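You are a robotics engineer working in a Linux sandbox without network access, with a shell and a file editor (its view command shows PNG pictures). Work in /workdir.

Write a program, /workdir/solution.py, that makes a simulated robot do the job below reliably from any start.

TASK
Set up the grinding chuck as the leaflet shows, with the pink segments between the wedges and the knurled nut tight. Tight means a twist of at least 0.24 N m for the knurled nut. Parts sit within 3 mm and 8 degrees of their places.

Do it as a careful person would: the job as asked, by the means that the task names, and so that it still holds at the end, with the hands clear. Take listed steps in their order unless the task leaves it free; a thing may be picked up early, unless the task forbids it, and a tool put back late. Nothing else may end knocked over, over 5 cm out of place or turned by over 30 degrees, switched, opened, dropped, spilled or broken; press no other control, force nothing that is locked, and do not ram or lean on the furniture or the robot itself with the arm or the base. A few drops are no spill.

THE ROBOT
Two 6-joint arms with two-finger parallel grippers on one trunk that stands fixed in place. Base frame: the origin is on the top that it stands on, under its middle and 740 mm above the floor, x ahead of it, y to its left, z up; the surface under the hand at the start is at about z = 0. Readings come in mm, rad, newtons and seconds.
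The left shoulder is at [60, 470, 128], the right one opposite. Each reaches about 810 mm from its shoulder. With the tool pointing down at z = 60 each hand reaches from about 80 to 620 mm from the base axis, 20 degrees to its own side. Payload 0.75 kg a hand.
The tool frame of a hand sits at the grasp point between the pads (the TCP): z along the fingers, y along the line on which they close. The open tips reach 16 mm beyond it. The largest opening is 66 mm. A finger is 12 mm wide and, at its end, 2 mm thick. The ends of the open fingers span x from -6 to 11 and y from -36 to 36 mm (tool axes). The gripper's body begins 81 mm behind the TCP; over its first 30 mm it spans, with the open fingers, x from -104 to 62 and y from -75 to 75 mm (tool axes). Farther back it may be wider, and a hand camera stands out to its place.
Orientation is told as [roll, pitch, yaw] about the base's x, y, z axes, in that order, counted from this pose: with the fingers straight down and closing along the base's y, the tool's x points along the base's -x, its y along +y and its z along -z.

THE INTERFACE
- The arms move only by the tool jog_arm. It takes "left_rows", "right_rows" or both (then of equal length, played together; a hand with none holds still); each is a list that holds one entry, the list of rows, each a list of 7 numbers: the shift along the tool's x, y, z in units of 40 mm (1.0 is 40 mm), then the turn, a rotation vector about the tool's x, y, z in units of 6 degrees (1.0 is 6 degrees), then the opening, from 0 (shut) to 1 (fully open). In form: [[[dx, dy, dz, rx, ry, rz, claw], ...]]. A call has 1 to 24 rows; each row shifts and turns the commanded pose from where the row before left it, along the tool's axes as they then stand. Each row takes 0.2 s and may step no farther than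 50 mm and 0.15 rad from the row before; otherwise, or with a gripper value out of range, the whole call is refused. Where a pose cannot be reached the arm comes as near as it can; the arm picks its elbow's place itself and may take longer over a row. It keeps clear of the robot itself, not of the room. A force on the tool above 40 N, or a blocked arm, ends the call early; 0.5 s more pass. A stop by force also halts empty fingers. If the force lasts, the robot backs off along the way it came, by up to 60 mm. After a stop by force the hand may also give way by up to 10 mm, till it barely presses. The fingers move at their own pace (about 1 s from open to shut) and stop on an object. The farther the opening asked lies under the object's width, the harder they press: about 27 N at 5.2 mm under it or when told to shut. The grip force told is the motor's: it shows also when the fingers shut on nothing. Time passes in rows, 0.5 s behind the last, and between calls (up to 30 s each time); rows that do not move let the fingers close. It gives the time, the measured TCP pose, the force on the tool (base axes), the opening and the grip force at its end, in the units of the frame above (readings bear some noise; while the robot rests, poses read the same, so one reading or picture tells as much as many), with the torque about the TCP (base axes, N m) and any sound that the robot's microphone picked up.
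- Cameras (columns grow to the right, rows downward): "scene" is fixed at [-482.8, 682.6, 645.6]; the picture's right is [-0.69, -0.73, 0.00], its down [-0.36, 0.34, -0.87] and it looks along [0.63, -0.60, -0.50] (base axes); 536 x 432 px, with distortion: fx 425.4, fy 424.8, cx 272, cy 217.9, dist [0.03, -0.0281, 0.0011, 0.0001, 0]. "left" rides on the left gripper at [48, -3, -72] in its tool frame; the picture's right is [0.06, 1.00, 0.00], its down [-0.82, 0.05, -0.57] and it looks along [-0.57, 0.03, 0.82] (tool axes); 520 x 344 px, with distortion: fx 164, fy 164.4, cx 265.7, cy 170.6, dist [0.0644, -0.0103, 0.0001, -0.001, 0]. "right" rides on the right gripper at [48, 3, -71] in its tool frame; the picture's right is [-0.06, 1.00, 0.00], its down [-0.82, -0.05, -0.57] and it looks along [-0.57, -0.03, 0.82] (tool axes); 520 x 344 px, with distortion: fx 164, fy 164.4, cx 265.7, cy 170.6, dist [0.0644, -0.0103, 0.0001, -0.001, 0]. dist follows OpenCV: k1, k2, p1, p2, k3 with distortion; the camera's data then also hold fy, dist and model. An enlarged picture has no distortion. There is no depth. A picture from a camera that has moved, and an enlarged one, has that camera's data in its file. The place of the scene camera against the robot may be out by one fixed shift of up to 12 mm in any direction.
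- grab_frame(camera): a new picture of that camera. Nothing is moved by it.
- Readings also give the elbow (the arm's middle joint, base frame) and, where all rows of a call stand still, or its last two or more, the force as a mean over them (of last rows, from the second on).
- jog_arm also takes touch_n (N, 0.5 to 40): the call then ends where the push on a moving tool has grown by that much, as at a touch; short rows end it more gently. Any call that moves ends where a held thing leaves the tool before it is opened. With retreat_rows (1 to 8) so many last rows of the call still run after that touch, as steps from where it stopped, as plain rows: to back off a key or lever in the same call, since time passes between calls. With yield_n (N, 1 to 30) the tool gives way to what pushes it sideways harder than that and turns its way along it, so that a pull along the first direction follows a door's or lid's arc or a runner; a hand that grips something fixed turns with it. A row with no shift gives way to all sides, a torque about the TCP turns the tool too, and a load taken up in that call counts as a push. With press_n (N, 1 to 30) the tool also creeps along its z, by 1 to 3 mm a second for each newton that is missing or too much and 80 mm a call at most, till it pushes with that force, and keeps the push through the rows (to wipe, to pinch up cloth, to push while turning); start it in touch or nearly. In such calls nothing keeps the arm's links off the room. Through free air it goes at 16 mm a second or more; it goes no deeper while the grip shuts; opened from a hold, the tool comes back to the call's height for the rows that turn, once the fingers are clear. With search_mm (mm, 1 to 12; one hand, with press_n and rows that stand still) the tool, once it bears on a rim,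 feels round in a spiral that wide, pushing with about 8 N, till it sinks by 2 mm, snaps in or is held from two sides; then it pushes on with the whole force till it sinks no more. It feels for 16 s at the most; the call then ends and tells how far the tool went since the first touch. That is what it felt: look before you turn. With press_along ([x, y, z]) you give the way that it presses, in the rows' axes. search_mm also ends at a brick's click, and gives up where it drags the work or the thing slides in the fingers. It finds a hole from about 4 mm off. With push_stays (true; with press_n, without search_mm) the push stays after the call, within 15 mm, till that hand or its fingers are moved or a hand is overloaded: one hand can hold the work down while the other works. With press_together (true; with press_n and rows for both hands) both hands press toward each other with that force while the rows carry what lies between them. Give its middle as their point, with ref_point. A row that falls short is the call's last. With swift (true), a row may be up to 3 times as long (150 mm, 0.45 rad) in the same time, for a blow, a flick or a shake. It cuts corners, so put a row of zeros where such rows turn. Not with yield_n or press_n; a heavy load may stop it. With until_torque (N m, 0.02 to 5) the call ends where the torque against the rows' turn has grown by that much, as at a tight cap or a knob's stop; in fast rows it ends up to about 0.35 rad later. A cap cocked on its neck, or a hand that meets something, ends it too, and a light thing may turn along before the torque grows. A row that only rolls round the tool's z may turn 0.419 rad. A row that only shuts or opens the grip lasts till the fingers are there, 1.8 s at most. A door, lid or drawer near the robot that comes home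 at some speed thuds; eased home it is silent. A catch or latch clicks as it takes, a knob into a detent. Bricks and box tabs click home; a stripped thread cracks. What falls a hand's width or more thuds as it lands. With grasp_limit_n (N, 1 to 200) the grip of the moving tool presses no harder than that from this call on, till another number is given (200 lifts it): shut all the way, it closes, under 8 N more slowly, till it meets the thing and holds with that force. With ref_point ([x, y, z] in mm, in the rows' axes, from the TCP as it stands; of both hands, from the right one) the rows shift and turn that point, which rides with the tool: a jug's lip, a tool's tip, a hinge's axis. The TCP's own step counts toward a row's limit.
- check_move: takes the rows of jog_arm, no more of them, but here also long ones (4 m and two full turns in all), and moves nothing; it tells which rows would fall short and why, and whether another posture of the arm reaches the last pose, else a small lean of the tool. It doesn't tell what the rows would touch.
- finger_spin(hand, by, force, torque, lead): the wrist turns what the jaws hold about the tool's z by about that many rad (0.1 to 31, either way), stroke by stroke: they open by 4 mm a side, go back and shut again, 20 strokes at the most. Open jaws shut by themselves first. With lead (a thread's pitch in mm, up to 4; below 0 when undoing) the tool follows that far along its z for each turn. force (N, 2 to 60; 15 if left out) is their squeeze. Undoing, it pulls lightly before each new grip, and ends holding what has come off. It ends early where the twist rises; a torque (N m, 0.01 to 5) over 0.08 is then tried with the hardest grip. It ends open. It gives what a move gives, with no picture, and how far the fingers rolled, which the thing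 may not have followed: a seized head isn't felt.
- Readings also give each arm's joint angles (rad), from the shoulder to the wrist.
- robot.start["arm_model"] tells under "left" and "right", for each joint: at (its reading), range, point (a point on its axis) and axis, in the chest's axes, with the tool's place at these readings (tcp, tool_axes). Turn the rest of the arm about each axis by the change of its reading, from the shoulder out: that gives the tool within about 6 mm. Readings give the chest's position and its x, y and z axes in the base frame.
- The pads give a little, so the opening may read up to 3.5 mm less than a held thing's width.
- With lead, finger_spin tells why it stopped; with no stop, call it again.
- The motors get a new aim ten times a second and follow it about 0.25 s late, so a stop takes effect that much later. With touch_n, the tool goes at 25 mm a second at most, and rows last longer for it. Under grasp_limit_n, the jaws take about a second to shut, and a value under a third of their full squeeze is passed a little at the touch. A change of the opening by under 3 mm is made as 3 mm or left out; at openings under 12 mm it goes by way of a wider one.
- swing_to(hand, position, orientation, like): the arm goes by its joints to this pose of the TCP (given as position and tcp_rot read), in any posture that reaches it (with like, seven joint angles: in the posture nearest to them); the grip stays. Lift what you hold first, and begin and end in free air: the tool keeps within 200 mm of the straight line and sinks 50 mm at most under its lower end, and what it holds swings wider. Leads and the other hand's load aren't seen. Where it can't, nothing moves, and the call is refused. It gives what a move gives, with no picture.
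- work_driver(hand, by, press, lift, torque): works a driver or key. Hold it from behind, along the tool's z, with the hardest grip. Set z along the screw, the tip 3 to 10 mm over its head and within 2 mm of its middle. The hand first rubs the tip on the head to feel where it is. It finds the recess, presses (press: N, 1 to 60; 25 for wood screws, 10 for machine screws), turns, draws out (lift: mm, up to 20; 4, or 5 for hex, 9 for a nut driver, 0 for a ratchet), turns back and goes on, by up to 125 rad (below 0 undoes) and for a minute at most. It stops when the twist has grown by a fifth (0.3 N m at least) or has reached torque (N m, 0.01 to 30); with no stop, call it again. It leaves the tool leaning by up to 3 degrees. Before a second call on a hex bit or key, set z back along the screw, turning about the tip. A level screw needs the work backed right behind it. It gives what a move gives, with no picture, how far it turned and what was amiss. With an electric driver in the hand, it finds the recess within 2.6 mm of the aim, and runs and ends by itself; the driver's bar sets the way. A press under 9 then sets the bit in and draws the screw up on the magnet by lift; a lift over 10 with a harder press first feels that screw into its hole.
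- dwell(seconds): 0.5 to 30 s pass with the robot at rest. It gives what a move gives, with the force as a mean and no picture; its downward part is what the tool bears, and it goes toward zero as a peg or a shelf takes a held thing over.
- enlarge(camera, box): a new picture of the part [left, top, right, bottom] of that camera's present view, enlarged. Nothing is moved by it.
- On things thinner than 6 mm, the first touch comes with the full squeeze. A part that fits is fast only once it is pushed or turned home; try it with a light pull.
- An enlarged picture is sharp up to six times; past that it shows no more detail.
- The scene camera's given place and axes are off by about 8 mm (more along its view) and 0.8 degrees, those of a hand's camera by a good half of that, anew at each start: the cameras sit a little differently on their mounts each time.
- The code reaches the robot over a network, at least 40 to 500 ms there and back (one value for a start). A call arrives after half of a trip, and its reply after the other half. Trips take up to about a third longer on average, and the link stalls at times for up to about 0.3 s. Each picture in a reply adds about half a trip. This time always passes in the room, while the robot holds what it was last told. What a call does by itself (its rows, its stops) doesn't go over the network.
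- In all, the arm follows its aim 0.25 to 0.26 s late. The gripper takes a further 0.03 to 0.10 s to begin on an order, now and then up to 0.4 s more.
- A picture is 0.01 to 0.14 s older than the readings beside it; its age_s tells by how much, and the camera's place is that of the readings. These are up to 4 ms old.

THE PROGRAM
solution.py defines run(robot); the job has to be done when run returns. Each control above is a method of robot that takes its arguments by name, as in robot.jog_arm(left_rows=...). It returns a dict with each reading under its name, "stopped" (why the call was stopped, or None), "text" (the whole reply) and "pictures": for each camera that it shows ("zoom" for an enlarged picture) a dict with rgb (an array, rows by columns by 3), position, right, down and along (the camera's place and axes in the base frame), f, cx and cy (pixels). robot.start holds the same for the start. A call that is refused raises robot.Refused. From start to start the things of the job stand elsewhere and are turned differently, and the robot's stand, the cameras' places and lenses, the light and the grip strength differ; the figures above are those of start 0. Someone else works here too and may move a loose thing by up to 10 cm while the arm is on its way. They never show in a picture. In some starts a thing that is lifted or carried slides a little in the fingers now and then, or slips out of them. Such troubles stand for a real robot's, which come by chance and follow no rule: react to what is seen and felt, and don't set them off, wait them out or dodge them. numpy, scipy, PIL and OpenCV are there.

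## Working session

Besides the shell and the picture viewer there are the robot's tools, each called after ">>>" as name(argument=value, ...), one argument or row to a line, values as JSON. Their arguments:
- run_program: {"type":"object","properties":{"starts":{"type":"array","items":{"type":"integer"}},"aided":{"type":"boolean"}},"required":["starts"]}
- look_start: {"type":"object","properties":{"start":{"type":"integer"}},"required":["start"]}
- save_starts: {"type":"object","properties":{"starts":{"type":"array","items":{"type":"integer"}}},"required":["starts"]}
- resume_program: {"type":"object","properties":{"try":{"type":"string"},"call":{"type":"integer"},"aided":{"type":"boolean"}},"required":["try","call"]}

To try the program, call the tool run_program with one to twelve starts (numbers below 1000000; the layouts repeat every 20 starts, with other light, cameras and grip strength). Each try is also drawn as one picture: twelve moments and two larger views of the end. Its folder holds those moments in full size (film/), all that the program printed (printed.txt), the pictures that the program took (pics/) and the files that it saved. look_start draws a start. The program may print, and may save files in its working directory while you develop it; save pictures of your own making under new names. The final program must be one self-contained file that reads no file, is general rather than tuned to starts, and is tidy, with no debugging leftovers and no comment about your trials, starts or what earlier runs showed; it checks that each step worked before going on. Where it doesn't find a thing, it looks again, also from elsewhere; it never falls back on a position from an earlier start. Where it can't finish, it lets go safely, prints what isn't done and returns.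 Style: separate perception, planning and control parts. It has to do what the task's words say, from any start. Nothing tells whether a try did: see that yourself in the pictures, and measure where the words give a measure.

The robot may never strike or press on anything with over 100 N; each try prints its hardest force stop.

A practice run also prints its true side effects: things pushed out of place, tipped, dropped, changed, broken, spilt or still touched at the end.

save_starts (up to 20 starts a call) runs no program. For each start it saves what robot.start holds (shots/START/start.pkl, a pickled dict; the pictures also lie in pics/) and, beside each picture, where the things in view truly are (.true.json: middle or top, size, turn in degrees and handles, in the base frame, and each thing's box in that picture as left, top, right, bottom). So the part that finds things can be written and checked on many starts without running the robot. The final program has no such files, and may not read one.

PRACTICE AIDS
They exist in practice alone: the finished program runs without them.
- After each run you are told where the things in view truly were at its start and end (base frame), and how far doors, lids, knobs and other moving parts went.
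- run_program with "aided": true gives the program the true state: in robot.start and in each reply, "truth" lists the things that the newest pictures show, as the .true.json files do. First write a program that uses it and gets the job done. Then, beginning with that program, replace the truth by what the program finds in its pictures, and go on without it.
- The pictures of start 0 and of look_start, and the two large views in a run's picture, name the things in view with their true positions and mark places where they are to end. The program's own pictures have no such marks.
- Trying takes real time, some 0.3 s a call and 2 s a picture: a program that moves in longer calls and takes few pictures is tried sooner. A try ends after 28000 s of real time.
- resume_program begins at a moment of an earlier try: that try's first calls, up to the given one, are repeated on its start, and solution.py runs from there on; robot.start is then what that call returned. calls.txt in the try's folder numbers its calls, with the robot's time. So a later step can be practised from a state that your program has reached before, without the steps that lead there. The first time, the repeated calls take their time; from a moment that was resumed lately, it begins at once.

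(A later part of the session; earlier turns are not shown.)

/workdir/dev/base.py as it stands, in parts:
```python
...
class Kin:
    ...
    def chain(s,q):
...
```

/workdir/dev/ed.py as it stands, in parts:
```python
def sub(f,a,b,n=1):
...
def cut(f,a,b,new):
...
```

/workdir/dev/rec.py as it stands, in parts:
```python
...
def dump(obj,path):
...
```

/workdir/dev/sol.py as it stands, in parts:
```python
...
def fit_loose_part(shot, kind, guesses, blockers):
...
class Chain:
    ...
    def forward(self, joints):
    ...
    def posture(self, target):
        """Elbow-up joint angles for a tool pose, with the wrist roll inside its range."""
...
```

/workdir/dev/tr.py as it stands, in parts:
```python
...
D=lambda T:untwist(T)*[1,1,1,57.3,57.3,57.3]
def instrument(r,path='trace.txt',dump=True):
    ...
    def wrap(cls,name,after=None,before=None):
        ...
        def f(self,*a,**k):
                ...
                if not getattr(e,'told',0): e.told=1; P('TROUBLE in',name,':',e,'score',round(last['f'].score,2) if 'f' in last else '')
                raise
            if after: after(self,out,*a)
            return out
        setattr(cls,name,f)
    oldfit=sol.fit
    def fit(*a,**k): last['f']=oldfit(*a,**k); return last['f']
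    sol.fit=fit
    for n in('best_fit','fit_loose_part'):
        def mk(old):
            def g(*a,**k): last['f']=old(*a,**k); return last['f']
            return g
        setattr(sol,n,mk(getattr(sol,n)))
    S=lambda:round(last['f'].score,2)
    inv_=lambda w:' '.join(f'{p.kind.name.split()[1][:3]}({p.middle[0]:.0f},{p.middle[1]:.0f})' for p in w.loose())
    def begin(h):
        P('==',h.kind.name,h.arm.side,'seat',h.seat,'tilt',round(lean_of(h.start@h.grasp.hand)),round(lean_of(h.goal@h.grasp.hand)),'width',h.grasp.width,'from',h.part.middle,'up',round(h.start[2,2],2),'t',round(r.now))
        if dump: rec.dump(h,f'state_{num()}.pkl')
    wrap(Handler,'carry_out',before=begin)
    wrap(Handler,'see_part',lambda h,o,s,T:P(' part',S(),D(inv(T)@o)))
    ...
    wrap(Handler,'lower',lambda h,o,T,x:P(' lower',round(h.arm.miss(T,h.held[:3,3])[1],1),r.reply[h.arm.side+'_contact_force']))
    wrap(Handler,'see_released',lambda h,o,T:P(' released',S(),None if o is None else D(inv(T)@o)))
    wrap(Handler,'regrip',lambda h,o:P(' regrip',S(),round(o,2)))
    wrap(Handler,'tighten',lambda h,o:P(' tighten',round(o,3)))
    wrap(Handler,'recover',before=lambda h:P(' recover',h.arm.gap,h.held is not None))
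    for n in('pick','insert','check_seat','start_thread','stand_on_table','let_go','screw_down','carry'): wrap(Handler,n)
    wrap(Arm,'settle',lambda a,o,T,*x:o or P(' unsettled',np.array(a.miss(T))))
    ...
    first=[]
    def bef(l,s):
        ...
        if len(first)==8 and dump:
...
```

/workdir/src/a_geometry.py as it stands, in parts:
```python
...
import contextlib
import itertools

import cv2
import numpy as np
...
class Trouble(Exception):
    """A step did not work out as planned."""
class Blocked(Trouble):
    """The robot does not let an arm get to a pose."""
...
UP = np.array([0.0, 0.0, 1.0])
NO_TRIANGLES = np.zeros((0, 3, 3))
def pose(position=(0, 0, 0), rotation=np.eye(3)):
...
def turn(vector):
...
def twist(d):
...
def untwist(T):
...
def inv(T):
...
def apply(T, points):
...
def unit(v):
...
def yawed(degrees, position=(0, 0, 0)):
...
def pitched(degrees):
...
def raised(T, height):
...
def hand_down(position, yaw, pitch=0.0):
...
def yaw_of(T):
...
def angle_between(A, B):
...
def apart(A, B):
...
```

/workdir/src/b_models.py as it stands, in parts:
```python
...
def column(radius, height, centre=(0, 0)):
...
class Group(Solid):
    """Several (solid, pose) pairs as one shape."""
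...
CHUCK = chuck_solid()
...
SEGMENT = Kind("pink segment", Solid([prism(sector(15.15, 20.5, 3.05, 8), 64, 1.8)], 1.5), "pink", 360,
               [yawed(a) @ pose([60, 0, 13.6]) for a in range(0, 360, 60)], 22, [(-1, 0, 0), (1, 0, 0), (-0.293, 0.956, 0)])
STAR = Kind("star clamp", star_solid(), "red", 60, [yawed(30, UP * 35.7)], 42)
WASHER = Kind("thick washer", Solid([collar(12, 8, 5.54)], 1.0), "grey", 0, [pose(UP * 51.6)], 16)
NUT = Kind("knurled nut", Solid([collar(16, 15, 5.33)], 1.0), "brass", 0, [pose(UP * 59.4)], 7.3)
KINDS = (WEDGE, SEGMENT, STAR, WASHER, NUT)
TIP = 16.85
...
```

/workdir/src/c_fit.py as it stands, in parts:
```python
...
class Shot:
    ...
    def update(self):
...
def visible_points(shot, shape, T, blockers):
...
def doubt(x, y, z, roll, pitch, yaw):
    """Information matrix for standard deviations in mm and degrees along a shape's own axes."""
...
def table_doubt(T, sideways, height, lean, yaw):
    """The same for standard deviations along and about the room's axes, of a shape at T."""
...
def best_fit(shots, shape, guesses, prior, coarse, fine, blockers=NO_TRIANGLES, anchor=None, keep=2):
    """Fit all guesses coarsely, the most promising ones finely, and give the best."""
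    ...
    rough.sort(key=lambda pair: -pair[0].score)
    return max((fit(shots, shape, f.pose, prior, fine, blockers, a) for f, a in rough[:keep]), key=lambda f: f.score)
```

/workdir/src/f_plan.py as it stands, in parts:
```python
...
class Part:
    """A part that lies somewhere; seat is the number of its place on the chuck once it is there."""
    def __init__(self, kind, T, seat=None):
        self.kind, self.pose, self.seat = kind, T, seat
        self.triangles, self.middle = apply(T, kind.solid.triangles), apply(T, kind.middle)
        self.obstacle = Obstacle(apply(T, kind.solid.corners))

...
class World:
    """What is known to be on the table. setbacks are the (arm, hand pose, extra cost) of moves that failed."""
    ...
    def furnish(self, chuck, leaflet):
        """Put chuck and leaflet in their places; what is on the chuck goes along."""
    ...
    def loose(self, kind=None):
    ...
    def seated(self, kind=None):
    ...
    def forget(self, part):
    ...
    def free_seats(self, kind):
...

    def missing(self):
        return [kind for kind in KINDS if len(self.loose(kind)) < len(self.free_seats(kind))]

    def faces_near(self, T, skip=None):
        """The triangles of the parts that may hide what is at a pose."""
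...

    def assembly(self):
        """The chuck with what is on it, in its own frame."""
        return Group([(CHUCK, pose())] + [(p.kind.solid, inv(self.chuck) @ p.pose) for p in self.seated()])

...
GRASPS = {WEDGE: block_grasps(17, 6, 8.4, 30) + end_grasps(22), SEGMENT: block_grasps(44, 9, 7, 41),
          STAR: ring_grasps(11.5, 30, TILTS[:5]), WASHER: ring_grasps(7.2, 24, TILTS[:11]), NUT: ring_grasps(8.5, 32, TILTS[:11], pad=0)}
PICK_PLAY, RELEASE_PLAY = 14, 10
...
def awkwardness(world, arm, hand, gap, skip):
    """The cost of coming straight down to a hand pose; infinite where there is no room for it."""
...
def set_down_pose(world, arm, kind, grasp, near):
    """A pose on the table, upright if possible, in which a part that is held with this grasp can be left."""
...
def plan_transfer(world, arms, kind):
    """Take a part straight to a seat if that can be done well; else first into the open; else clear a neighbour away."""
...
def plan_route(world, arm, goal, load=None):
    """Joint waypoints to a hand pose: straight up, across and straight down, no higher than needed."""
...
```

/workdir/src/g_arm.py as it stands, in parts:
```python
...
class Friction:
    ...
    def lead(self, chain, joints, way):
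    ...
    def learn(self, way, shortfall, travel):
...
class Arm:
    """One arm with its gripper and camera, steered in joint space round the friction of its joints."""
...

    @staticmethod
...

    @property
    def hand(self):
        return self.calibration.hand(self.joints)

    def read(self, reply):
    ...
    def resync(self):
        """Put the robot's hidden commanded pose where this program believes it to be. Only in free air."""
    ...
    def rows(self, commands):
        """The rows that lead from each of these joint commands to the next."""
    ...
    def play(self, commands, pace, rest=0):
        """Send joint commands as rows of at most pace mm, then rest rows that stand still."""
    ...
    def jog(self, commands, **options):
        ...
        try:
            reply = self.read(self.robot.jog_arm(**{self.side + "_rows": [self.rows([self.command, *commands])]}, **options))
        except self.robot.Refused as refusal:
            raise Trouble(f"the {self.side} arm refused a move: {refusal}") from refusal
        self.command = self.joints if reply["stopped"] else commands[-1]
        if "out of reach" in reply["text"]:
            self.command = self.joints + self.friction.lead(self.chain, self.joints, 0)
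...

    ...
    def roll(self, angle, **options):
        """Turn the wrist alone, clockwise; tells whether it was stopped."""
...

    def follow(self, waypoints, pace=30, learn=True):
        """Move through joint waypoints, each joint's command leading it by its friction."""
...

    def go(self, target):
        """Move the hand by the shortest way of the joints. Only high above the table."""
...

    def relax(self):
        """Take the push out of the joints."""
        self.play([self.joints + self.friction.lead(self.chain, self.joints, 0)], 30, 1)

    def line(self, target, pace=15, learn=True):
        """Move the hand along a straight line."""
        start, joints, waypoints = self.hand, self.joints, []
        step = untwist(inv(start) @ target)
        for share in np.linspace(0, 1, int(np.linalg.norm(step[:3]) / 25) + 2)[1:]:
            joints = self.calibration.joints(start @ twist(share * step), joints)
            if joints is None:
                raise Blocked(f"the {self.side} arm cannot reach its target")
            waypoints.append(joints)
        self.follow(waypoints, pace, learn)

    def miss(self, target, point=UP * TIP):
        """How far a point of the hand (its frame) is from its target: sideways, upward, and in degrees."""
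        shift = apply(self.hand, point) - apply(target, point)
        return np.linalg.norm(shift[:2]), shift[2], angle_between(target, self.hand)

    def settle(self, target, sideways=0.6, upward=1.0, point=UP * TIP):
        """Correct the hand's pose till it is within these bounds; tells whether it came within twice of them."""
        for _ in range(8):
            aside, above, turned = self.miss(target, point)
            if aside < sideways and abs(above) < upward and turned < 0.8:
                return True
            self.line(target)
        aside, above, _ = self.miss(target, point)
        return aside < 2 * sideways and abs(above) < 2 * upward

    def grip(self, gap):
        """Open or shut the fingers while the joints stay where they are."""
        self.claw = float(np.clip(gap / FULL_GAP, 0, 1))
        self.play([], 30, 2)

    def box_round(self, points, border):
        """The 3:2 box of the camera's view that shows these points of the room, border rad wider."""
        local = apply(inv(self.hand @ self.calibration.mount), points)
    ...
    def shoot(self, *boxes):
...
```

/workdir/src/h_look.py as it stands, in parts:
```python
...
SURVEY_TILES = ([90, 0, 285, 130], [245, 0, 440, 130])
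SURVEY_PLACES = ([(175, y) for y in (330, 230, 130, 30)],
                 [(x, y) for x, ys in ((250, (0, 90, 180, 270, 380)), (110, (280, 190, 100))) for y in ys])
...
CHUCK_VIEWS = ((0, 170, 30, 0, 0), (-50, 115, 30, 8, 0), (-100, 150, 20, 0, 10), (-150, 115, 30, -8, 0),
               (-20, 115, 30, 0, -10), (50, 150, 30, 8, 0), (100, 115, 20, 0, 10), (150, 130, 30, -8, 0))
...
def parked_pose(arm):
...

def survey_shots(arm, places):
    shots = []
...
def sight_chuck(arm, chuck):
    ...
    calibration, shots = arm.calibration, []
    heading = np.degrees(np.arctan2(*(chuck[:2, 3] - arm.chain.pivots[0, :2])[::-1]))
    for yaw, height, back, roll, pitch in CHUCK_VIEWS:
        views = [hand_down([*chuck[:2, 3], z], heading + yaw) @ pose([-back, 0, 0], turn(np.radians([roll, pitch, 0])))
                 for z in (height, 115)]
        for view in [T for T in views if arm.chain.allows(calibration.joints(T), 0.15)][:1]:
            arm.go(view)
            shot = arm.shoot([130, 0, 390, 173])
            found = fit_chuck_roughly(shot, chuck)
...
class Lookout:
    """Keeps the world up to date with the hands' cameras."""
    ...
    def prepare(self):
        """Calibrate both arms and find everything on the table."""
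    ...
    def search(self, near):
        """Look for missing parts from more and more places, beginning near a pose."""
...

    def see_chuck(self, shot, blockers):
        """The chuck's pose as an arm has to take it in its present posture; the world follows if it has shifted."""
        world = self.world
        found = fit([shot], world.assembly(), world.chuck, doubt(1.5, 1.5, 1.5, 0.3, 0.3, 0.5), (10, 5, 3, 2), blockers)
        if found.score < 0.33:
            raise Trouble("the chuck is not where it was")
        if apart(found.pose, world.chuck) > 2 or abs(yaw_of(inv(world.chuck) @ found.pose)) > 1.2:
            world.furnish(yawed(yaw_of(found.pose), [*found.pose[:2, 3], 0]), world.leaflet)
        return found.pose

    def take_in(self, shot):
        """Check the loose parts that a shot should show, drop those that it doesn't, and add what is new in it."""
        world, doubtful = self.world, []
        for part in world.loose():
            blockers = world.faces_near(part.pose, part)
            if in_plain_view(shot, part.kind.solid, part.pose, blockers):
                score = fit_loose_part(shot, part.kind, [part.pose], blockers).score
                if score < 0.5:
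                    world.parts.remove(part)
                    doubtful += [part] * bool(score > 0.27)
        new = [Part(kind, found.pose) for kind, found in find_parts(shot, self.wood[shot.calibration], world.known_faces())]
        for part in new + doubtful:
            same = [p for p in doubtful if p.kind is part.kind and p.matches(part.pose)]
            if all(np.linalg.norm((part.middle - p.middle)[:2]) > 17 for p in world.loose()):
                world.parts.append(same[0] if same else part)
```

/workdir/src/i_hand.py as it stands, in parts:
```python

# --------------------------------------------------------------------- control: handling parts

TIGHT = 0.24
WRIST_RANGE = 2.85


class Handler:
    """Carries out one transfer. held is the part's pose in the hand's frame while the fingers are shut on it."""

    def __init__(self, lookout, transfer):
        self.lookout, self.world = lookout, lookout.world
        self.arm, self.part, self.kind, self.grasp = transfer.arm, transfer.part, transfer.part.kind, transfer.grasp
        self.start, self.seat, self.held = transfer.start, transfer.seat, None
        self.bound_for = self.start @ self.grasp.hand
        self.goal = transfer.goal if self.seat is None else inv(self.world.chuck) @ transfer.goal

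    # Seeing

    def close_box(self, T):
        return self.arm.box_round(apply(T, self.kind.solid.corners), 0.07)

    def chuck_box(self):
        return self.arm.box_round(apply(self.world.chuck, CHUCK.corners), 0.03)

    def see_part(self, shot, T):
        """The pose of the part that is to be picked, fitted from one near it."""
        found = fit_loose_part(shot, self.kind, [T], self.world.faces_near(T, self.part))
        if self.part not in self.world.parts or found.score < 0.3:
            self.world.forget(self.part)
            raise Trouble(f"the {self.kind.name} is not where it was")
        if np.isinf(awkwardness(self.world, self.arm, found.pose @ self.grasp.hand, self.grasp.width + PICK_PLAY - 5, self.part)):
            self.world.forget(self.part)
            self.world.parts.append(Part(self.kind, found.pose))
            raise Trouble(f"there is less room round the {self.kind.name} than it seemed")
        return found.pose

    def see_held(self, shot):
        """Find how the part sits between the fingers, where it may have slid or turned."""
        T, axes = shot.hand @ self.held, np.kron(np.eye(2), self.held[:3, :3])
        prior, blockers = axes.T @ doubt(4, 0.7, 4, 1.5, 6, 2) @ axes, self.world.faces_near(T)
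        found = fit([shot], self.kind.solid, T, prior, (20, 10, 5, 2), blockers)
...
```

```bash
cd /workdir/dev; cp -r ../src /tmp/src_020; cat > e21.py <<'E'
from ed import *
sub('a_geometry.py','import itertools\n','import itertools\nimport re\n')
sub('b_models.py','[pose(UP * 59.4)], 7.3)','[pose(UP * 59.4)], 8.3)')
# fitting
sub('c_fit.py','''    return max((fit(shots, shape, f.pose, prior, fine, blockers, a) for f, a in rough[:keep]), key=lambda f: f.score)
''','''    return max((fit(shots, shape, f.pose, prior, fine, blockers, a) for f, a in rough[:keep]), key=lambda f: f.score)


def refit(shot, shape, T, prior, blockers, others, clear=0.7):
    """Fit a shape that is probably still near T; a pose farther off, or near one of the others, must agree clearly better."""
    best = fit([shot], shape, T, prior, (5, 3, 2), blockers)
    rival = fit([shot], shape, T, prior, (20, 10, 5, 2), blockers)
    best = rival if rival.score > best.score + 0.02 else best
    if best.score < clear:
        rival = best_fit([shot], shape, others, prior, (20, 10), (5, 2), blockers)
    return rival if rival.score > best.score + 0.1 else best
''')
# parts on the table
sub('f_plan.py','''        self.kind, self.pose, self.seat = kind, T, seat
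        self.triangles''','''        lowest = apply(T, kind.solid.corners)[:, 2].min()
        T = raised(T, -lowest) if lowest < 7 else T
        self.kind, self.pose, self.seat = kind, T, seat
        self.triangles''')
# arm
cut('g_arm.py','        if "out of reach" in reply["text"]:','    @property\n    def wrist','''        shortfall = re.search(r"out of reach\\D*(\\d+)(?:.*?short by ([\\d.]+))?", reply["text"])
        if shortfall:
            row = min(int(shortfall[1]), len(commands))
            before, after = path[row - 1:row + 1]
            length = np.linalg.norm((self.chain.forward(after) - self.chain.forward(before))[:3, 3])
            self.command = after + (before - after) * min(1, float(shortfall[2] or 0) / max(length, 0.1))
            raise Blocked(f"the {self.side} arm fell short of its target")
        return reply["stopped"]

    def may_go(self, target):
        """Ask the robot whether it would let the hand go straight to a pose."""
        try:
            commands, _, _ = self.led(self.straight(target))
        except Blocked:
            return False
        return "fall short" not in self.robot.check_move(**{self.side + "_rows": [self.rows([self.command, *commands])]})["text"]

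''')
sub('g_arm.py','''        try:
            reply = self.read(self.robot.jog_arm(**{self.side + "_rows": [self.rows([self.command, *commands])]}, **options))''','''        path = [self.command, *commands]
        try:
            reply = self.read(self.robot.jog_arm(**{self.side + "_rows": [self.rows(path)]}, **options))''')
cut('g_arm.py','    def follow(self','    def go(self','''    def led(self, waypoints):
        """Commands that lead each joint through waypoints by its friction; also the joints' last way and their goal."""
        commands, here, way = [], self.joints, None
        for goal in waypoints:
            before, way = way, np.sign(goal - here) * (np.abs(goal - here) > self.STILL)
            if before is None or (way != before).any():
                commands.append(here + self.friction.lead(self.chain, here, way))
            here = np.where(way, goal, here)
            commands.append(here + self.friction.lead(self.chain, here, way))
        return commands, way, here

    def follow(self, waypoints, pace=30, learn=True):
        commands, way, goal = self.led(waypoints)
        travel = np.linalg.norm((goal - self.joints)[:5])
        self.play(commands, pace, rest=1)
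        if learn:
            self.friction.learn(way, goal - self.joints, travel)

''')
cut('g_arm.py','    def relax(self','    def miss(self','''    def relax(self):
        """Take the push out of the joints."""
        with contextlib.suppress(Blocked):
            self.play([self.joints + self.friction.lead(self.chain, self.joints, 0)], 30, 1)

    def straight(self, target):
        """Joint waypoints on the straight line to a hand pose."""
        start, joints, waypoints = self.hand, self.joints, []
        step = untwist(inv(start) @ target)
        for share in np.linspace(0, 1, int(np.linalg.norm(step[:3]) / 25) + 2)[1:]:
            joints = self.calibration.joints(start @ twist(share * step), joints)
            if joints is None:
                raise Blocked(f"the {self.side} arm cannot reach its target")
            waypoints.append(joints)
        return waypoints

    def line(self, target, pace=15, learn=True):
        self.follow(self.straight(target), pace, learn)

    def lift(self, height, pace=12):
        """Raise the hand; slantwise away from the robot's post where the robot allows no other way."""
        top = raised(self.hand, height)
        x, y = unit(top[:2, 3])
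        targets = [pose([out * x - round_ * y, out * y + round_ * x, 0]) @ top
                   for out, round_ in ((0, 0), (4, 0), (8, 5), (8, -5), (20, 0))]
        self.line(top if apart(top, pose()) > 130 else next(filter(self.may_go, targets), targets[-1]), pace)

    def withdraw(self, gap):
        """Open to at least this gap and get into free air, whatever stops the hand on its way."""
        for _ in range(4):
            with contextlib.suppress(Trouble):
                self.grip(max(gap, self.gap))
                self.lift(np.clip(120 - self.hand[2, 3], 15, 70))
                break
        self.resync()

''')
sub('g_arm.py','''                return True
            self.line(target)
''','''                return True
            with contextlib.suppress(Blocked):
                self.line(target)
''')
# looking
sub('h_look.py','''def survey_shots(''','''def chuck_view(arm, chuck, yaw, height, back, roll=0, pitch=0):
    heading = np.degrees(np.arctan2(*(chuck[:2, 3] - arm.chain.pivots[0, :2])[::-1]))
    return hand_down([*chuck[:2, 3], height], heading + yaw) @ pose([-back, 0, 0], turn(np.radians([roll, pitch, 0])))


def survey_shots(''')
cut('h_look.py','    heading = np.degrees(np.arctan2(*(chuck[:2, 3] - arm.chain.pivots[0, :2])[::-1]))\n    for yaw','        for view in [T','''    for yaw, height, *others in CHUCK_VIEWS:
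        views = [chuck_view(arm, chuck, yaw, z, *others) for z in (height, 115)]
''')
sub('h_look.py','shot = arm.shoot([130, 0, 390, 173])','shot = arm.shoot(CHUCK_TILE)')
sub('h_look.py','SURVEY_PLACES = (','CHUCK_TILE = [130, 0, 390, 173]\nSURVEY_PLACES = (')
cut('h_look.py','    def see_chuck(self','    def take_in(self','''    def see_chuck(self, shot, blockers):
        """The chuck's pose as an arm has to take it in its present posture."""
        prior = doubt(1.5, 1.5, 1.5, 0.3, 0.3, 0.5)
        return self.follow_chuck(fit([shot], self.world.assembly(), self.world.chuck, prior, (10, 5, 3, 2), blockers))

    def follow_chuck(self, found):
        world = self.world
        if found.score < 0.28:
            raise Trouble("the chuck is not where it was")
        if apart(found.pose, world.chuck) > 2 or abs(yaw_of(inv(world.chuck) @ found.pose)) > 1.2:
            world.furnish(yawed(yaw_of(found.pose), [*found.pose[:2, 3], 0]), world.leaflet)
        return found.pose

    def check_seat(self, shot, chuck, kind, seat):
        """Note whether a part sits in a seat, stands askew there or is not there at all; tells whether it sits."""
        world, goal = self.world, chuck @ kind.seats[seat]
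        noted = next((p for p in world.seated(kind) if p.seat == seat), None)
        blockers = apply(chuck, world.assembly(noted).triangles)
        if len(visible_points(shot, kind.solid, goal, blockers)) < 60:
            return noted is not None
        others = [raised(goal, z) for z in np.arange(4, kind.entry + 4, 4)]
        others += [goal @ pose([0, 0, a / 6]) @ pitched(a) for a in (8, 16, 24, 32) if kind is SEGMENT]
        found = refit(shot, kind.solid, goal, table_doubt(goal, 3, 4, 1.5, 4), blockers, others, 0.55)
        error, top = inv(goal) @ found.pose, UP * kind.height
        shift = apply(error, top) - top
        shift[2] -= np.clip(shift[2], -1, kind.entry if kind is NUT else 1)
        sits = found.score > 0.3 and np.linalg.norm(shift) < 2.8 and angle_between(error, pose()) < 7
        world.forget(noted)
        world.parts = [p for p in world.parts if p.seat is not None or p.kind is not kind or apart(p.pose, goal) > 15]
        if sits or found.score > 0.4:
            world.parts.append(Part(kind, world.chuck @ kind.seats[seat] @ (pose() if sits else error), seat if sits else None))
        return sits

    def inspect(self, arm, also=()):
        """From above, follow the chuck wherever it was pushed, and check its segments and these other (kind, seat) pairs."""
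        world = self.world
        self.travel(arm, chuck_view(arm, world.chuck, 0, 170, 30))
        shot, shifts = arm.shoot(CHUCK_TILE), np.arange(-24, 25, 12)
        others = [world.chuck @ yawed(a, [x, y, 0]) for x in shifts for y in shifts for a in (0, -10, 10)]
        chuck = self.follow_chuck(refit(shot, world.assembly(), world.chuck, doubt(6, 6, 1.5, 0.3, 0.3, 4), NO_TRIANGLES, others, 0.42))
        for kind, seat in [(SEGMENT, p.seat) for p in world.seated(SEGMENT)] + list(also):
            self.check_seat(shot, chuck, kind, seat)

''')
sub('f_plan.py','''    def assembly(self):
        """The chuck with what is on it, in its own frame."""
        return Group([(CHUCK, pose())] + [(p.kind.solid, inv(self.chuck) @ p.pose) for p in self.seated()])''','''    def assembly(self, skip=None):
        """The chuck with what is on it, in its own frame."""
        return Group([(CHUCK, pose())] + [(p.kind.solid, inv(self.chuck) @ p.pose) for p in self.seated() if p is not skip])''')
open('/workdir/src/i_hand.py','w').write('''

# --------------------------------------------------------------------- control: handling parts

TIGHT = 0.24
WRIST_RANGE = 2.85


class Handler:
    """Carries out one transfer. held is the part's pose in the hand's frame while the fingers are shut on it."""

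    def __init__(self, lookout, transfer):
        self.lookout, self.world = lookout, lookout.world
        self.arm, self.part, self.kind, self.grasp = transfer.arm, transfer.part, transfer.part.kind, transfer.grasp
        self.start, self.seat, self.held = transfer.start, transfer.seat, None
        self.bound_for = self.start @ self.grasp.hand
        self.goal = transfer.goal if self.seat is None else inv(self.world.chuck) @ transfer.goal

    # Seeing

    def close_box(self, T):
        return self.arm.box_round(apply(T, self.kind.solid.corners), 0.07)

    def chuck_box(self):
        return self.arm.box_round(apply(self.world.chuck, CHUCK.corners), 0.03)

    def see_part(self, shot, T):
        """The pose of the part that is to be picked, fitted from one near it."""
        found = fit_loose_part(shot, self.kind, [T], self.world.faces_near(T, self.part))
        if self.part not in self.world.parts or found.score < 0.3:
            self.world.forget(self.part)
            raise Trouble(f"the {self.kind.name} is not where it was")
        seen = Part(self.kind, found.pose)
        if np.isinf(awkwardness(self.world, self.arm, seen.pose @ self.grasp.hand, self.grasp.width + PICK_PLAY - 5, self.part)):
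            self.world.forget(self.part)
            self.world.parts.append(seen)
            raise Trouble(f"there is less room round the {self.kind.name} than it seemed")
        return found.pose

    def see_held(self, shot):
        """Find how the part sits between the fingers, where it may have slid or turned."""
        T, axes, pad = shot.hand @ self.held, np.kron(np.eye(2), self.held[:3, :3]), pose([3, 0, TIP - 5])
        slid = [shot.hand @ pad @ pose([x, 0, z]) @ pitched(a) @ inv(pad) @ self.held
                for x, z in ((0, 0), (0, 5), (0, 10), (5, 3), (-5, 3)) for a in (0, -12, 12, -25, 25)]
        found = refit(shot, self.kind.solid, T, axes.T @ doubt(4, 0.7, 4, 1.5, 6, 2) @ axes, self.world.faces_near(T), slid)
        if found.score < 0.3 or not self.holding():
            raise Trouble(f"the {self.kind.name} is not between the fingers as it should be")
        self.held = inv(shot.hand) @ found.pose

    def holding(self):
        return self.arm.claw == 0 and -5 < self.arm.gap - self.grasp.width < 3

    def aim(self):
        """Look at the held part and its goal; gives the hand pose that puts it there."""
        shot = self.arm.shoot(self.close_box(self.arm.hand @ self.held), *[self.chuck_box()] * (self.seat is not None))
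        self.see_held(shot)
        frame = pose() if self.seat is None else self.lookout.see_chuck(shot, apply(shot.hand @ self.held, self.kind.solid.triangles))
        return frame @ self.goal @ inv(self.held)

    def miss(self, target):
        return self.arm.miss(target, self.held[:3, 3])

    def check_seat(self):
        T = self.world.chuck @ self.goal
        shot = self.arm.shoot(self.close_box(T), self.chuck_box())
        chuck = self.lookout.see_chuck(shot, apply(T, self.kind.solid.triangles))
        if not self.lookout.check_seat(shot, chuck, self.kind, self.seat):
            raise Trouble(f"the {self.kind.name} does not sit right")

    # Picking

    def pick(self):
        arm, T = self.arm, self.start
        hand = T @ self.grasp.hand
        arm.grip(self.grasp.width + PICK_PLAY)
        self.lookout.travel(arm, raised(hand, max(45, 100 - hand[2, 3])))
        shot = arm.shoot(self.close_box(T), arm.box_round(column(90, 1, T[:2, 3]).reshape(-1, 3), 0))
        self.lookout.take_in(shot)
        T = self.see_part(shot, T)
        hand = T @ self.grasp.hand
        if not arm.may_go(hand):
            raise Blocked(f"the hand would meet the robot at the {self.kind.name}")
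        arm.line(raised(hand, apply(T, self.kind.solid.corners)[:, 2].max() + 12 - apply(hand, UP * TIP)[2]))
        T = self.see_part(arm.shoot(self.close_box(T)), T)
        hand = T @ self.grasp.hand
        arm.settle(raised(hand, arm.miss(hand)[1]), 1.5, 4)
        arm.line(raised(hand, 5), 10)
        self.world.forget(self.part)
        if not arm.settle(hand, 1.1, 1.2):
            raise Trouble(f"the fingers do not get round the {self.kind.name}")
        arm.relax()
        arm.grip(0)
        if not self.holding():
            raise Trouble(f"the fingers did not shut on the {self.kind.name}")
        self.held = pose([0, -apply(inv(arm.hand) @ T, self.grasp.contact)[1], 0]) @ inv(arm.hand) @ T
        arm.lift(20, 10)
        self.see_held(arm.shoot(self.close_box(arm.hand @ self.held)))

    # Placing

    def carry(self, height):
        """Bring the part to this height above its goal; gives the hand pose for the goal itself, as far as it is known."""
        target = (pose() if self.seat is None else self.world.chuck) @ self.goal @ inv(self.held)
        self.lookout.travel(self.arm, raised(target, height), apply(self.held, self.kind.solid.points[::4]))
        return target

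    def line_up(self, height):
        """Bring the part exactly above its goal, by sight; gives the hand pose for the goal itself."""
        bounds = (2.5, 4, 2.5) if self.seat is None else (0.9, 3, 1.0)
        for _ in range(4):
            target = self.aim()
            if np.all(np.abs(self.miss(raised(target, height))) < bounds):
                return target
            self.arm.settle(raised(target, height), 0.6 * bounds[0], 2, self.held[:3, 3])
        return target

    def lower(self, target, overshoot):
        """Go straight down in short steps till the part is there or is held up."""
        height = self.miss(target)[1]
        for goal in np.linspace(height, -overshoot, int(max(0, height + overshoot) / 5.5) + 2)[1:]:
            self.arm.line(raised(target, goal), 8, learn=False)
            if self.miss(target)[1] > goal + 6:
                break

    def let_go(self):
        self.arm.relax()
        self.arm.grip(self.arm.gap + RELEASE_PLAY)
        self.held = None
        self.arm.lift(45)

    def stand_on_table(self):
        target = self.carry(12)
        with contextlib.suppress(Trouble):
            target = self.line_up(12)
        self.lower(target, 1.5)
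        self.let_go()
        self.world.parts.append(Part(self.kind, self.goal))

    def goes_in(self, target):
        """Lower the part into its seat; tells whether it got there."""
        self.lower(target, 2)
        aside, above, _ = self.miss(self.aim())
        return aside < 2 and above < 4

    def lift_out(self, height):
        self.arm.lift(height - self.miss(self.world.chuck @ self.goal @ inv(self.held))[1], 10)

    def insert(self):
        """Put the part in its place, lifting it and aiming anew where it catches."""
        hover = self.kind.entry + 9
        self.carry(hover)
        for _ in range(4):
            if self.goes_in(self.line_up(hover)):
                return
            self.lift_out(hover)
        raise Trouble(f"the {self.kind.name} does not go into its place")

    # The whole transfer

    def carry_out(self):
        self.pick()
        self.bound_for = (pose() if self.seat is None else self.world.chuck) @ self.goal @ self.grasp.hand
        if self.seat is None:
            return self.stand_on_table()
        self.insert()
        self.let_go()
        self.check_seat()

    def recover(self):
        """After trouble: stand a part that is still held on the table, free the hand, and see what became of the chuck."""
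        arm, seat, at_chuck = self.arm, self.seat, apart(self.arm.hand, self.world.chuck) < 100
        if self.held is not None and self.holding():
            with contextlib.suppress(Trouble):
                arm.lift(25, 10)
                self.seat, self.goal = None, set_down_pose(self.world, arm, self.kind, self.grasp, arm.hand)
                self.stand_on_table()
        if self.held is not None and self.holding():
            with contextlib.suppress(Trouble):
                self.lower(raised(arm.hand, -apply(arm.hand @ self.held, self.kind.solid.corners)[:, 2].min()), 0)
        arm.withdraw(self.grasp.width + RELEASE_PLAY)
        if at_chuck:
            self.lookout.inspect(arm, [(self.kind, seat)] * (seat is not None))


class NutHandler(Handler):
    """Starts the nut on its thread. It is only ever turned clockwise on the stud, so the wrist is wound back beforehand."""

    def insert(self):
        joints = self.arm.calibration.joints(self.world.chuck @ self.goal @ inv(self.held))
        self.goal = self.goal @ yawed(np.degrees(WRIST_RANGE + joints[5] * self.arm.chain.mirror))
        super().insert()

    def on_stud(self):
        aside, above, _ = self.miss(self.aim())
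        return aside < 2 and above < NUT.entry + 1.5

    def goes_in(self, target):
        """Set the nut on the stud and give it one stroke; tells whether it then withstands a light pull."""
        self.lower(raised(target, NUT.entry), 2)
        if not self.on_stud():
            return False
        self.arm.roll(WRIST_RANGE - self.arm.wrist, until_torque=0.15)
        self.arm.line(raised(self.arm.hand, 6), 8, learn=False)
        return self.on_stud()

    def lift_out(self, height):
        super().lift_out(height)
        self.arm.roll(-WRIST_RANGE - self.arm.wrist)


class Tightener:
    """Runs the nut down the stud, stroke by stroke, and tightens it. nut is its pose as it was seen last."""

    GRASP = GRASPS[NUT][0]

    def __init__(self, lookout, arm):
        self.lookout, self.arm = lookout, arm
        self.nut = raised(lookout.world.chuck @ NUT.seats[0], NUT.entry - 2)

    def see_nut(self):
        """Gives the hand pose, at the present yaw, that has the nut in the middle of the fingers."""
        shot = self.arm.shoot(self.arm.box_round(apply(self.nut, NUT.solid.corners), 0.1))
        others = [pose(shift) @ self.nut for shift in itertools.product((0, -4, 4), repeat=3)]
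        found = refit(shot, NUT.solid, self.nut, doubt(2, 2, 3, 0.5, 0.5, 1), NO_TRIANGLES, others, 0.55)
        if found.score < 0.4:
            raise Trouble("the nut is not where it was")
        self.nut = pose(found.pose[:3, 3])
        return hand_down(self.nut[:3, 3] + UP * self.GRASP.hand[2, 3], yaw_of(self.arm.hand) + 180)

    def wind_back(self):
        self.arm.grip(self.GRASP.width + RELEASE_PLAY)
        self.arm.roll(-WRIST_RANGE - self.arm.wrist)

    def approach(self):
        self.lookout.travel(self.arm, chuck_view(self.arm, self.nut, 0, self.nut[2, 3] + 50, 0))
        self.wind_back()
        self.arm.settle(raised(self.see_nut(), 20), 1.5, 4)
        self.arm.line(raised(self.see_nut(), 3), 10)

    def regrip(self):
        """Open, turn back, and centre the open fingers on the nut; gives the nut's height above its seat."""
        self.wind_back()
        if not self.arm.settle(self.see_nut(), 0.9, 2.0):
            raise Trouble("the fingers do not get round the nut")
        self.arm.relax()
        return self.nut[2, 3] - NUT.seats[0][2, 3]

    def stroke(self):
        """Turn the nut as far as the wrist goes; tells whether it began to resist."""
        self.arm.grip(0)
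        snug = self.arm.roll(WRIST_RANGE - self.arm.wrist, until_torque=0.15)
        self.check_grip()
        return snug

    def check_grip(self):
        if self.arm.gap < self.GRASP.width - 4 or apart(self.arm.hand, self.nut) > 6:
            raise Trouble("the fingers slid off the nut")

    def creep(self, steps):
        """Turn on in small steps and give the twist that is read after each."""
        for _ in range(steps):
            if self.arm.roll(0.08):
                raise Trouble("the hand was stopped while it turned the nut")
            yield self.arm.twist

    def tighten(self):
        """Turn slowly till the nut resists well beyond tight or the fingers begin to slide round it.

        Gives the greatest steady twist, less the wrist's friction.
        """
        friction = np.mean(list(self.creep(4)))
        self.arm.grip(0)
        readings, best, start = [], 0.0, self.arm.hand
        for reading in self.creep(40):
            readings.append(reading - friction)
            best = max(best, np.sum(readings[-3:]) / 3)
            if best > 1.5 * TIGHT or apart(self.arm.hand, start) > 3:
                break
        return best

    def carry_out(self):
        """Gives the twist that the nut took."""
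        self.approach()
        snug, twists = False, [0.0]
        for _ in range(14):
            height = self.regrip()
            if not snug or height > 2:
                snug = self.stroke() or height < -0.5
                continue
            twists.append(self.tighten())
            if max(twists) > 1.3 * TIGHT or len(twists) > 3:
                break
        self.arm.relax()
        self.arm.grip(self.GRASP.width + RELEASE_PLAY)
        self.arm.lift(45)
        return max(twists) if height < 2 else 0.0


# ------------------------------------------------------------------------------------- the job

def transfer_one(lookout, kind):
    """Plan and carry out one transfer of a part of this kind; gives the arm that worked."""
    world = lookout.world
    if not world.loose(kind):
        raise Trouble(f"a {kind.name} is nowhere to be seen")
    transfer = plan_transfer(world, lookout.arms, kind)
    handler = (NutHandler if kind is NUT and transfer.seat is not None else Handler)(lookout, transfer)
    try:
        handler.carry_out()
    except Trouble as trouble:
        print(f"Trying again: {trouble}.")
        world.setbacks.append((handler.arm, handler.bound_for, np.inf if isinstance(trouble, Blocked) else 2))
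        handler.recover()
        lookout.search(handler.arm.hand)
    return handler.arm


def assemble(lookout):
    """Bring the parts onto the chuck in the leaflet's order; gives the arm that started the nut."""
    world = lookout.world
    lookout.search(world.chuck)
    for _ in range(60):
        kind = world.next_kind()
        if kind in world.missing():
            lookout.search(world.chuck)
        arm = transfer_one(lookout, kind)
        if kind is SEGMENT and world.next_kind() is STAR:
            lookout.inspect(arm)
        if world.next_kind() is None:
            return arm
    raise Trouble(f"too many tries with the {kind.name} failed")


def screw_down(lookout, arm):
    """Gives the twist that the nut took."""
    for _ in range(3):
        try:
            return Tightener(lookout, arm).carry_out()
        except Trouble as trouble:
            print(f"Trying again: {trouble}.")
            arm.withdraw(Tightener.GRASP.width + RELEASE_PLAY)
            lookout.inspect(arm)
    raise Trouble("the nut cannot be screwed down")


def run(robot):
    world, twist_taken = World(), 0.0
    lookout = Lookout([Arm(robot, side) for side in ("right", "left")], world)
    try:
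        lookout.prepare()
        arm = assemble(lookout)
        twist_taken = screw_down(lookout, arm)
        lookout.inspect(arm)
    except (Trouble, robot.Refused) as trouble:
        print(f"Giving up: {trouble}.")
    for kind in KINDS:
        if world.free_seats(kind):
            print(f"Not done: {len(world.free_seats(kind))} x {kind.name} not in place.")
    if twist_taken < 1.1 * TIGHT:
        print(f"Not done: the nut is not known to be tight; it took {twist_taken:.2f} N m.")
    for arm in lookout.arms:
        with contextlib.suppress(Trouble):
            arm.follow(plan_route(world, arm, parked_pose(arm)))
''')
sub('f_plan.py','''    def missing(self):''','''    def next_kind(self):
        """The first kind of which a part is still to be put in; with the star on, those under it are out of reach."""
        return next((kind for kind in KINDS[2 * bool(self.seated(STAR)):] if self.free_seats(kind)), None)

    def missing(self):''')
E
python3 e21.py && python3 build.py && python3 - <<'E'
import re
s=open('/workdir/dev/tr.py').read()
s=s.replace("for n in('best_fit','fit_loose_part'):","for n in('best_fit','fit_loose_part','refit'):")
a=s.index("    wrap(Handler,'see_released'"); b=s.index("    wrap(Handler,'recover'")
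s=s[:a]+'''    def seat_before(l,shot,chuck,kind,seat): last.pop('f',None)
    wrap(Lookout,'check_seat',lambda l,o,shot,chuck,kind,seat:P(' seat',kind.name.split()[1],seat,o,*((S(),round(last['f'].support),D(inv(chuck@kind.seats[seat])@last['f'].pose)) if 'f' in last else ('hidden',))),seat_before)
    wrap(Lookout,'follow_chuck',lambda l,o,f:last.pop('insp',0) and P(' inspect',round(f.score,2),D(o)))
    wrap(Lookout,'inspect',before=lambda l,*a:last.update(insp=1))
    wrap(Tightener,'regrip',lambda h,o:P(' regrip',S(),round(o,2)))
    wrap(Tightener,'stroke',lambda h,o:P(' stroke',o,h.arm.gap,round(apart(h.arm.hand,h.nut),1),r.reply[h.arm.side+'_contact_force']))
    wrap(Tightener,'tighten',lambda h,o:P(' tighten',round(o,3),round(h.arm.wrist,2),round(apart(h.arm.hand,h.nut),1),r.reply[h.arm.side+'_grasp_force']))
    wrap(Tightener,'carry_out',before=lambda h:(P('== tighten t',round(r.now)),dump and rec.dump(h,f'state_{num()}.pkl')))
'''+s[b:]
s=s.replace("for n in('pick','insert','check_seat','start_thread','stand_on_table','let_go','screw_down','carry')","for n in('pick','insert','check_seat','stand_on_table','let_go','carry')")
open('/workdir/dev/tr.py','w').write(s)
E
cat ../solution.py; cat build.py
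```

```text
import sys; sys.path.insert(0,'/workdir/dev')
import tr
def run(robot): tr.run(robot)
import glob,os
def build(out='/workdir/dev/sol.py'):
    s=''.join(open(f).read() for f in sorted(glob.glob('/workdir/src/*.py')))
    if os.path.exists(out) and open(out).read()==s: return
    t=out+str(os.getpid()); open(t,'w').write(s); os.replace(t,out)
if __name__=='__main__': build()
```

```bash
cd /workdir; rm -rf runs/*/pics; python3 -m pyflakes dev/sol.py 2>&1 | head; cd dev; OMP_NUM_THREADS=1 timeout 500 python3 u6.py 3 6 2>&1 | tail
```

```text
python3.13: No module named pyflakes
3 we0h37 we1h37 we2h82 we1h37 we1h37 we1h57 se3h90 se3h65 se2h90 se1h65 se1h90 se20/t12STAGEEh31 se0h90 cl0h132 wa8/t12h97 nu0h97 6.4 4.0
6 we1h37 we3h82 we2h37 we1h82 we0h37 we27/t35STAGEEh25 we1h57 se3h65 se3h90 se1h65 se1h90 se0h65 se0h65 cl0h107 wa11/t24h197 nu6h97 7.6 4.8
```

>>> run_program(
  starts=[103,106,114],
  aided=true,
)

```text
start 103: the program ran to its end; ended at 916 s after 715 calls; force stops 0; side effects: none; picture: runs/021_start103/film.png
truly, at the start (base frame, mm): steel wedge middle [55.0, -144.0, 11.0], turned -160.0 degrees; grinding segment middle [170.0, 174.0, 32.0], turned 32.0 degrees; steel wedge middle [75.0, -236.0, 11.0], turned 115.0 degrees; grinding segment middle [9.0, 208.0, 32.0], turned 23.0 degrees; steel wedge middle [21.0, -283.0, 11.0], turned 5.0 degrees; steel wedge middle [139.0, -169.0, 11.0], turned 35.0 degrees; grinding segment middle [18.0, 104.0, 32.0], turned -41.0 degrees; steel wedge middle [198.0, -276.0, 11.0], turned -1.0 degrees; grinding segment middle [104.0, 181.0, 32.0], turned -8.0 degrees; steel wedge middle [200.0, -325.0, 11.0], turned 2.0 degrees; grinding segment middle [-11.0,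 282.0, 32.0], turned -20.0 degrees; star clamp middle [309.0, 345.0, 8.0], turned 99.0 degrees; thick washer middle [-12.0, -88.0, 4.0], turned 11.0 degrees; knurled nut middle [222.0, -189.0, 8.0], turned -87.0 degrees
truly, at the end (base frame, mm): steel wedge middle [113.0, -30.0, 25.0], turned -150.0 degrees; grinding segment middle [134.0, 51.0, 46.0], turned 120.0 degrees; steel wedge middle [113.0, 29.0, 25.0], turned 149.0 degrees; grinding segment middle [195.0, 50.0, 46.0], turned 60.0 degrees; steel wedge middle [165.0, -60.0, 25.0], turned -90.0 degrees; grinding segment middle [225.0, 0.0, 46.0], turned 0.0 degrees; steel wedge middle [217.0, 30.0, 25.0], turned 31.0 degrees; grinding segment middle [105.0, -1.0, 46.0], turned 180.0 degrees; steel wedge middle [165.0, 60.0, 25.0], turned 89.0 degrees; grinding segment middle [195.0, -52.0, 46.0], turned -60.0 degrees; steel wedge middle [217.0, -30.0, 25.0], turned -30.0 degrees; grinding segment middle [134.0, -52.0, 46.0], turned -120.0 degrees; star clamp middle [165.0, 0.0, 44.0], turned 30.0 degrees; knurled nut middle [165.0, 0.0, 67.0], turned 19.0 degrees; leaflet middle [372.0, 2.0, 133.0], turned -90.0 degrees; chuck body middle [165.0, 0.0, 34.0], turned -90.0 degrees

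start 106: the program ran to its end; ended at 1112 s after 718 calls; force stops 0; side effects: none; picture: runs/021_start106/film.png
truly, at the start (base frame, mm): steel wedge middle [27.0, -79.0, 11.0], turned 97.0 degrees; grinding segment middle [32.0, 132.0, 32.0], turned 20.0 degrees; steel wedge middle [6.0, -164.0, 11.0], turned 62.0 degrees; grinding segment middle [30.0, 243.0, 32.0], turned -19.0 degrees; steel wedge middle [-8.0, -291.0, 11.0], turned 32.0 degrees; grinding segment middle [2.0, 308.0, 32.0], turned 18.0 degrees; steel wedge middle [74.0, -144.0, 11.0], turned 20.0 degrees; grinding segment middle [91.0, 127.0, 32.0], turned -22.0 degrees; steel wedge middle [141.0, -231.0, 11.0], turned 121.0 degrees; grinding segment middle [150.0, 137.0, 32.0], turned -25.0 degrees; steel wedge middle [131.0, -287.0, 11.0], turned 3.0 degrees; grinding segment middle [74.0, 201.0, 32.0], turned -4.0 degrees; star clamp middle [200.0, 263.0, 8.0], turned 72.0 degrees; thick washer middle [370.0, -266.0, 4.0], turned -14.0 degrees; knurled nut middle [243.0, -222.0, 8.0], turned -105.0 degrees
truly, at the end (base frame, mm): steel wedge middle [217.0, 29.0, 25.0], turned 30.0 degrees; grinding segment middle [195.0, -52.0, 46.0], turned -60.0 degrees; steel wedge middle [113.0, 29.0, 25.0], turned 151.0 degrees; grinding segment middle [136.0, 51.0, 46.0], turned 120.0 degrees; steel wedge middle [165.0, -61.0, 25.0], turned -90.0 degrees; grinding segment middle [225.0, -2.0, 46.0], turned 0.0 degrees; steel wedge middle [165.0, 59.0, 25.0], turned 91.0 degrees; grinding segment middle [196.0, 51.0, 46.0], turned 60.0 degrees; steel wedge middle [113.0, -31.0, 25.0], turned -150.0 degrees; grinding segment middle [105.0, 0.0, 46.0], turned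 -180.0 degrees; steel wedge middle [217.0, -31.0, 25.0], turned -30.0 degrees; grinding segment middle [136.0, -53.0, 46.0], turned -120.0 degrees; star clamp middle [166.0, -1.0, 44.0], turned 30.0 degrees; knurled nut middle [165.0, -1.0, 67.0], turned -1.0 degrees; leaflet middle [391.0, 17.0, 133.0], turned -91.0 degrees; chuck body middle [165.0, -1.0, 34.0], turned -90.0 degrees

start 114: the program ran to its end; ended at 855 s after 693 calls; force stops 0; side effects: none; picture: runs/021_start114/film.png
truly, at the start (base frame, mm): steel wedge middle [22.0, -106.0, 11.0], turned 27.0 degrees; steel wedge middle [172.0, -209.0, 11.0], turned -1.0 degrees; grinding segment middle [20.0, 244.0, 32.0], turned 12.0 degrees; steel wedge middle [58.0, -254.0, 11.0], turned 19.0 degrees; grinding segment middle [155.0, 237.0, 32.0], turned 5.0 degrees; steel wedge middle [112.0, -124.0, 11.0], turned -125.0 degrees; grinding segment middle [206.0, 182.0, 32.0], turned -109.0 degrees; steel wedge middle [168.0, -124.0, 11.0], turned -28.0 degrees; grinding segment middle [25.0, 179.0, 32.0], turned -24.0 degrees; steel wedge middle [130.0, -297.0, 11.0], turned -19.0 degrees; grinding segment middle [158.0, 332.0, 32.0], turned -8.0 degrees; star clamp middle [270.0, 332.0, 8.0], turned 113.0 degrees; thick washer middle [276.0, -318.0, 4.0], turned -20.0 degrees; knurled nut middle [228.0, -242.0, 8.0], turned -75.0 degrees; leaflet middle [385.0, -12.0, 133.0], turned -94.0 degrees
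truly, at the end (base frame, mm): steel wedge middle [217.0, -31.0, 25.0], turned -30.0 degrees; grinding segment middle [224.0, -1.0, 46.0], turned 0.0 degrees; steel wedge middle [165.0, -60.0, 25.0], turned -90.0 degrees; grinding segment middle [135.0, -52.0, 46.0], turned -120.0 degrees; steel wedge middle [165.0, 60.0, 25.0], turned 89.0 degrees; grinding segment middle [194.0, 52.0, 46.0], turned 60.0 degrees; steel wedge middle [113.0, 30.0, 25.0], turned 150.0 degrees; grinding segment middle [105.0, 0.0, 46.0], turned -180.0 degrees; steel wedge middle [113.0, -31.0, 25.0], turned -150.0 degrees; grinding segment middle [135.0, 51.0, 46.0], turned 120.0 degrees; steel wedge middle [216.0, 29.0, 25.0], turned 30.0 degrees; grinding segment middle [195.0, -53.0, 46.0], turned -60.0 degrees; star clamp middle [165.0, -1.0, 44.0], turned 90.0 degrees; knurled nut middle [165.0, 0.0, 67.0], turned 36.0 degrees; leaflet middle [385.0, -12.0, 133.0], turned -94.0 degrees; chuck body middle [165.0, 0.0, 34.0], turned -90.0 degrees
```

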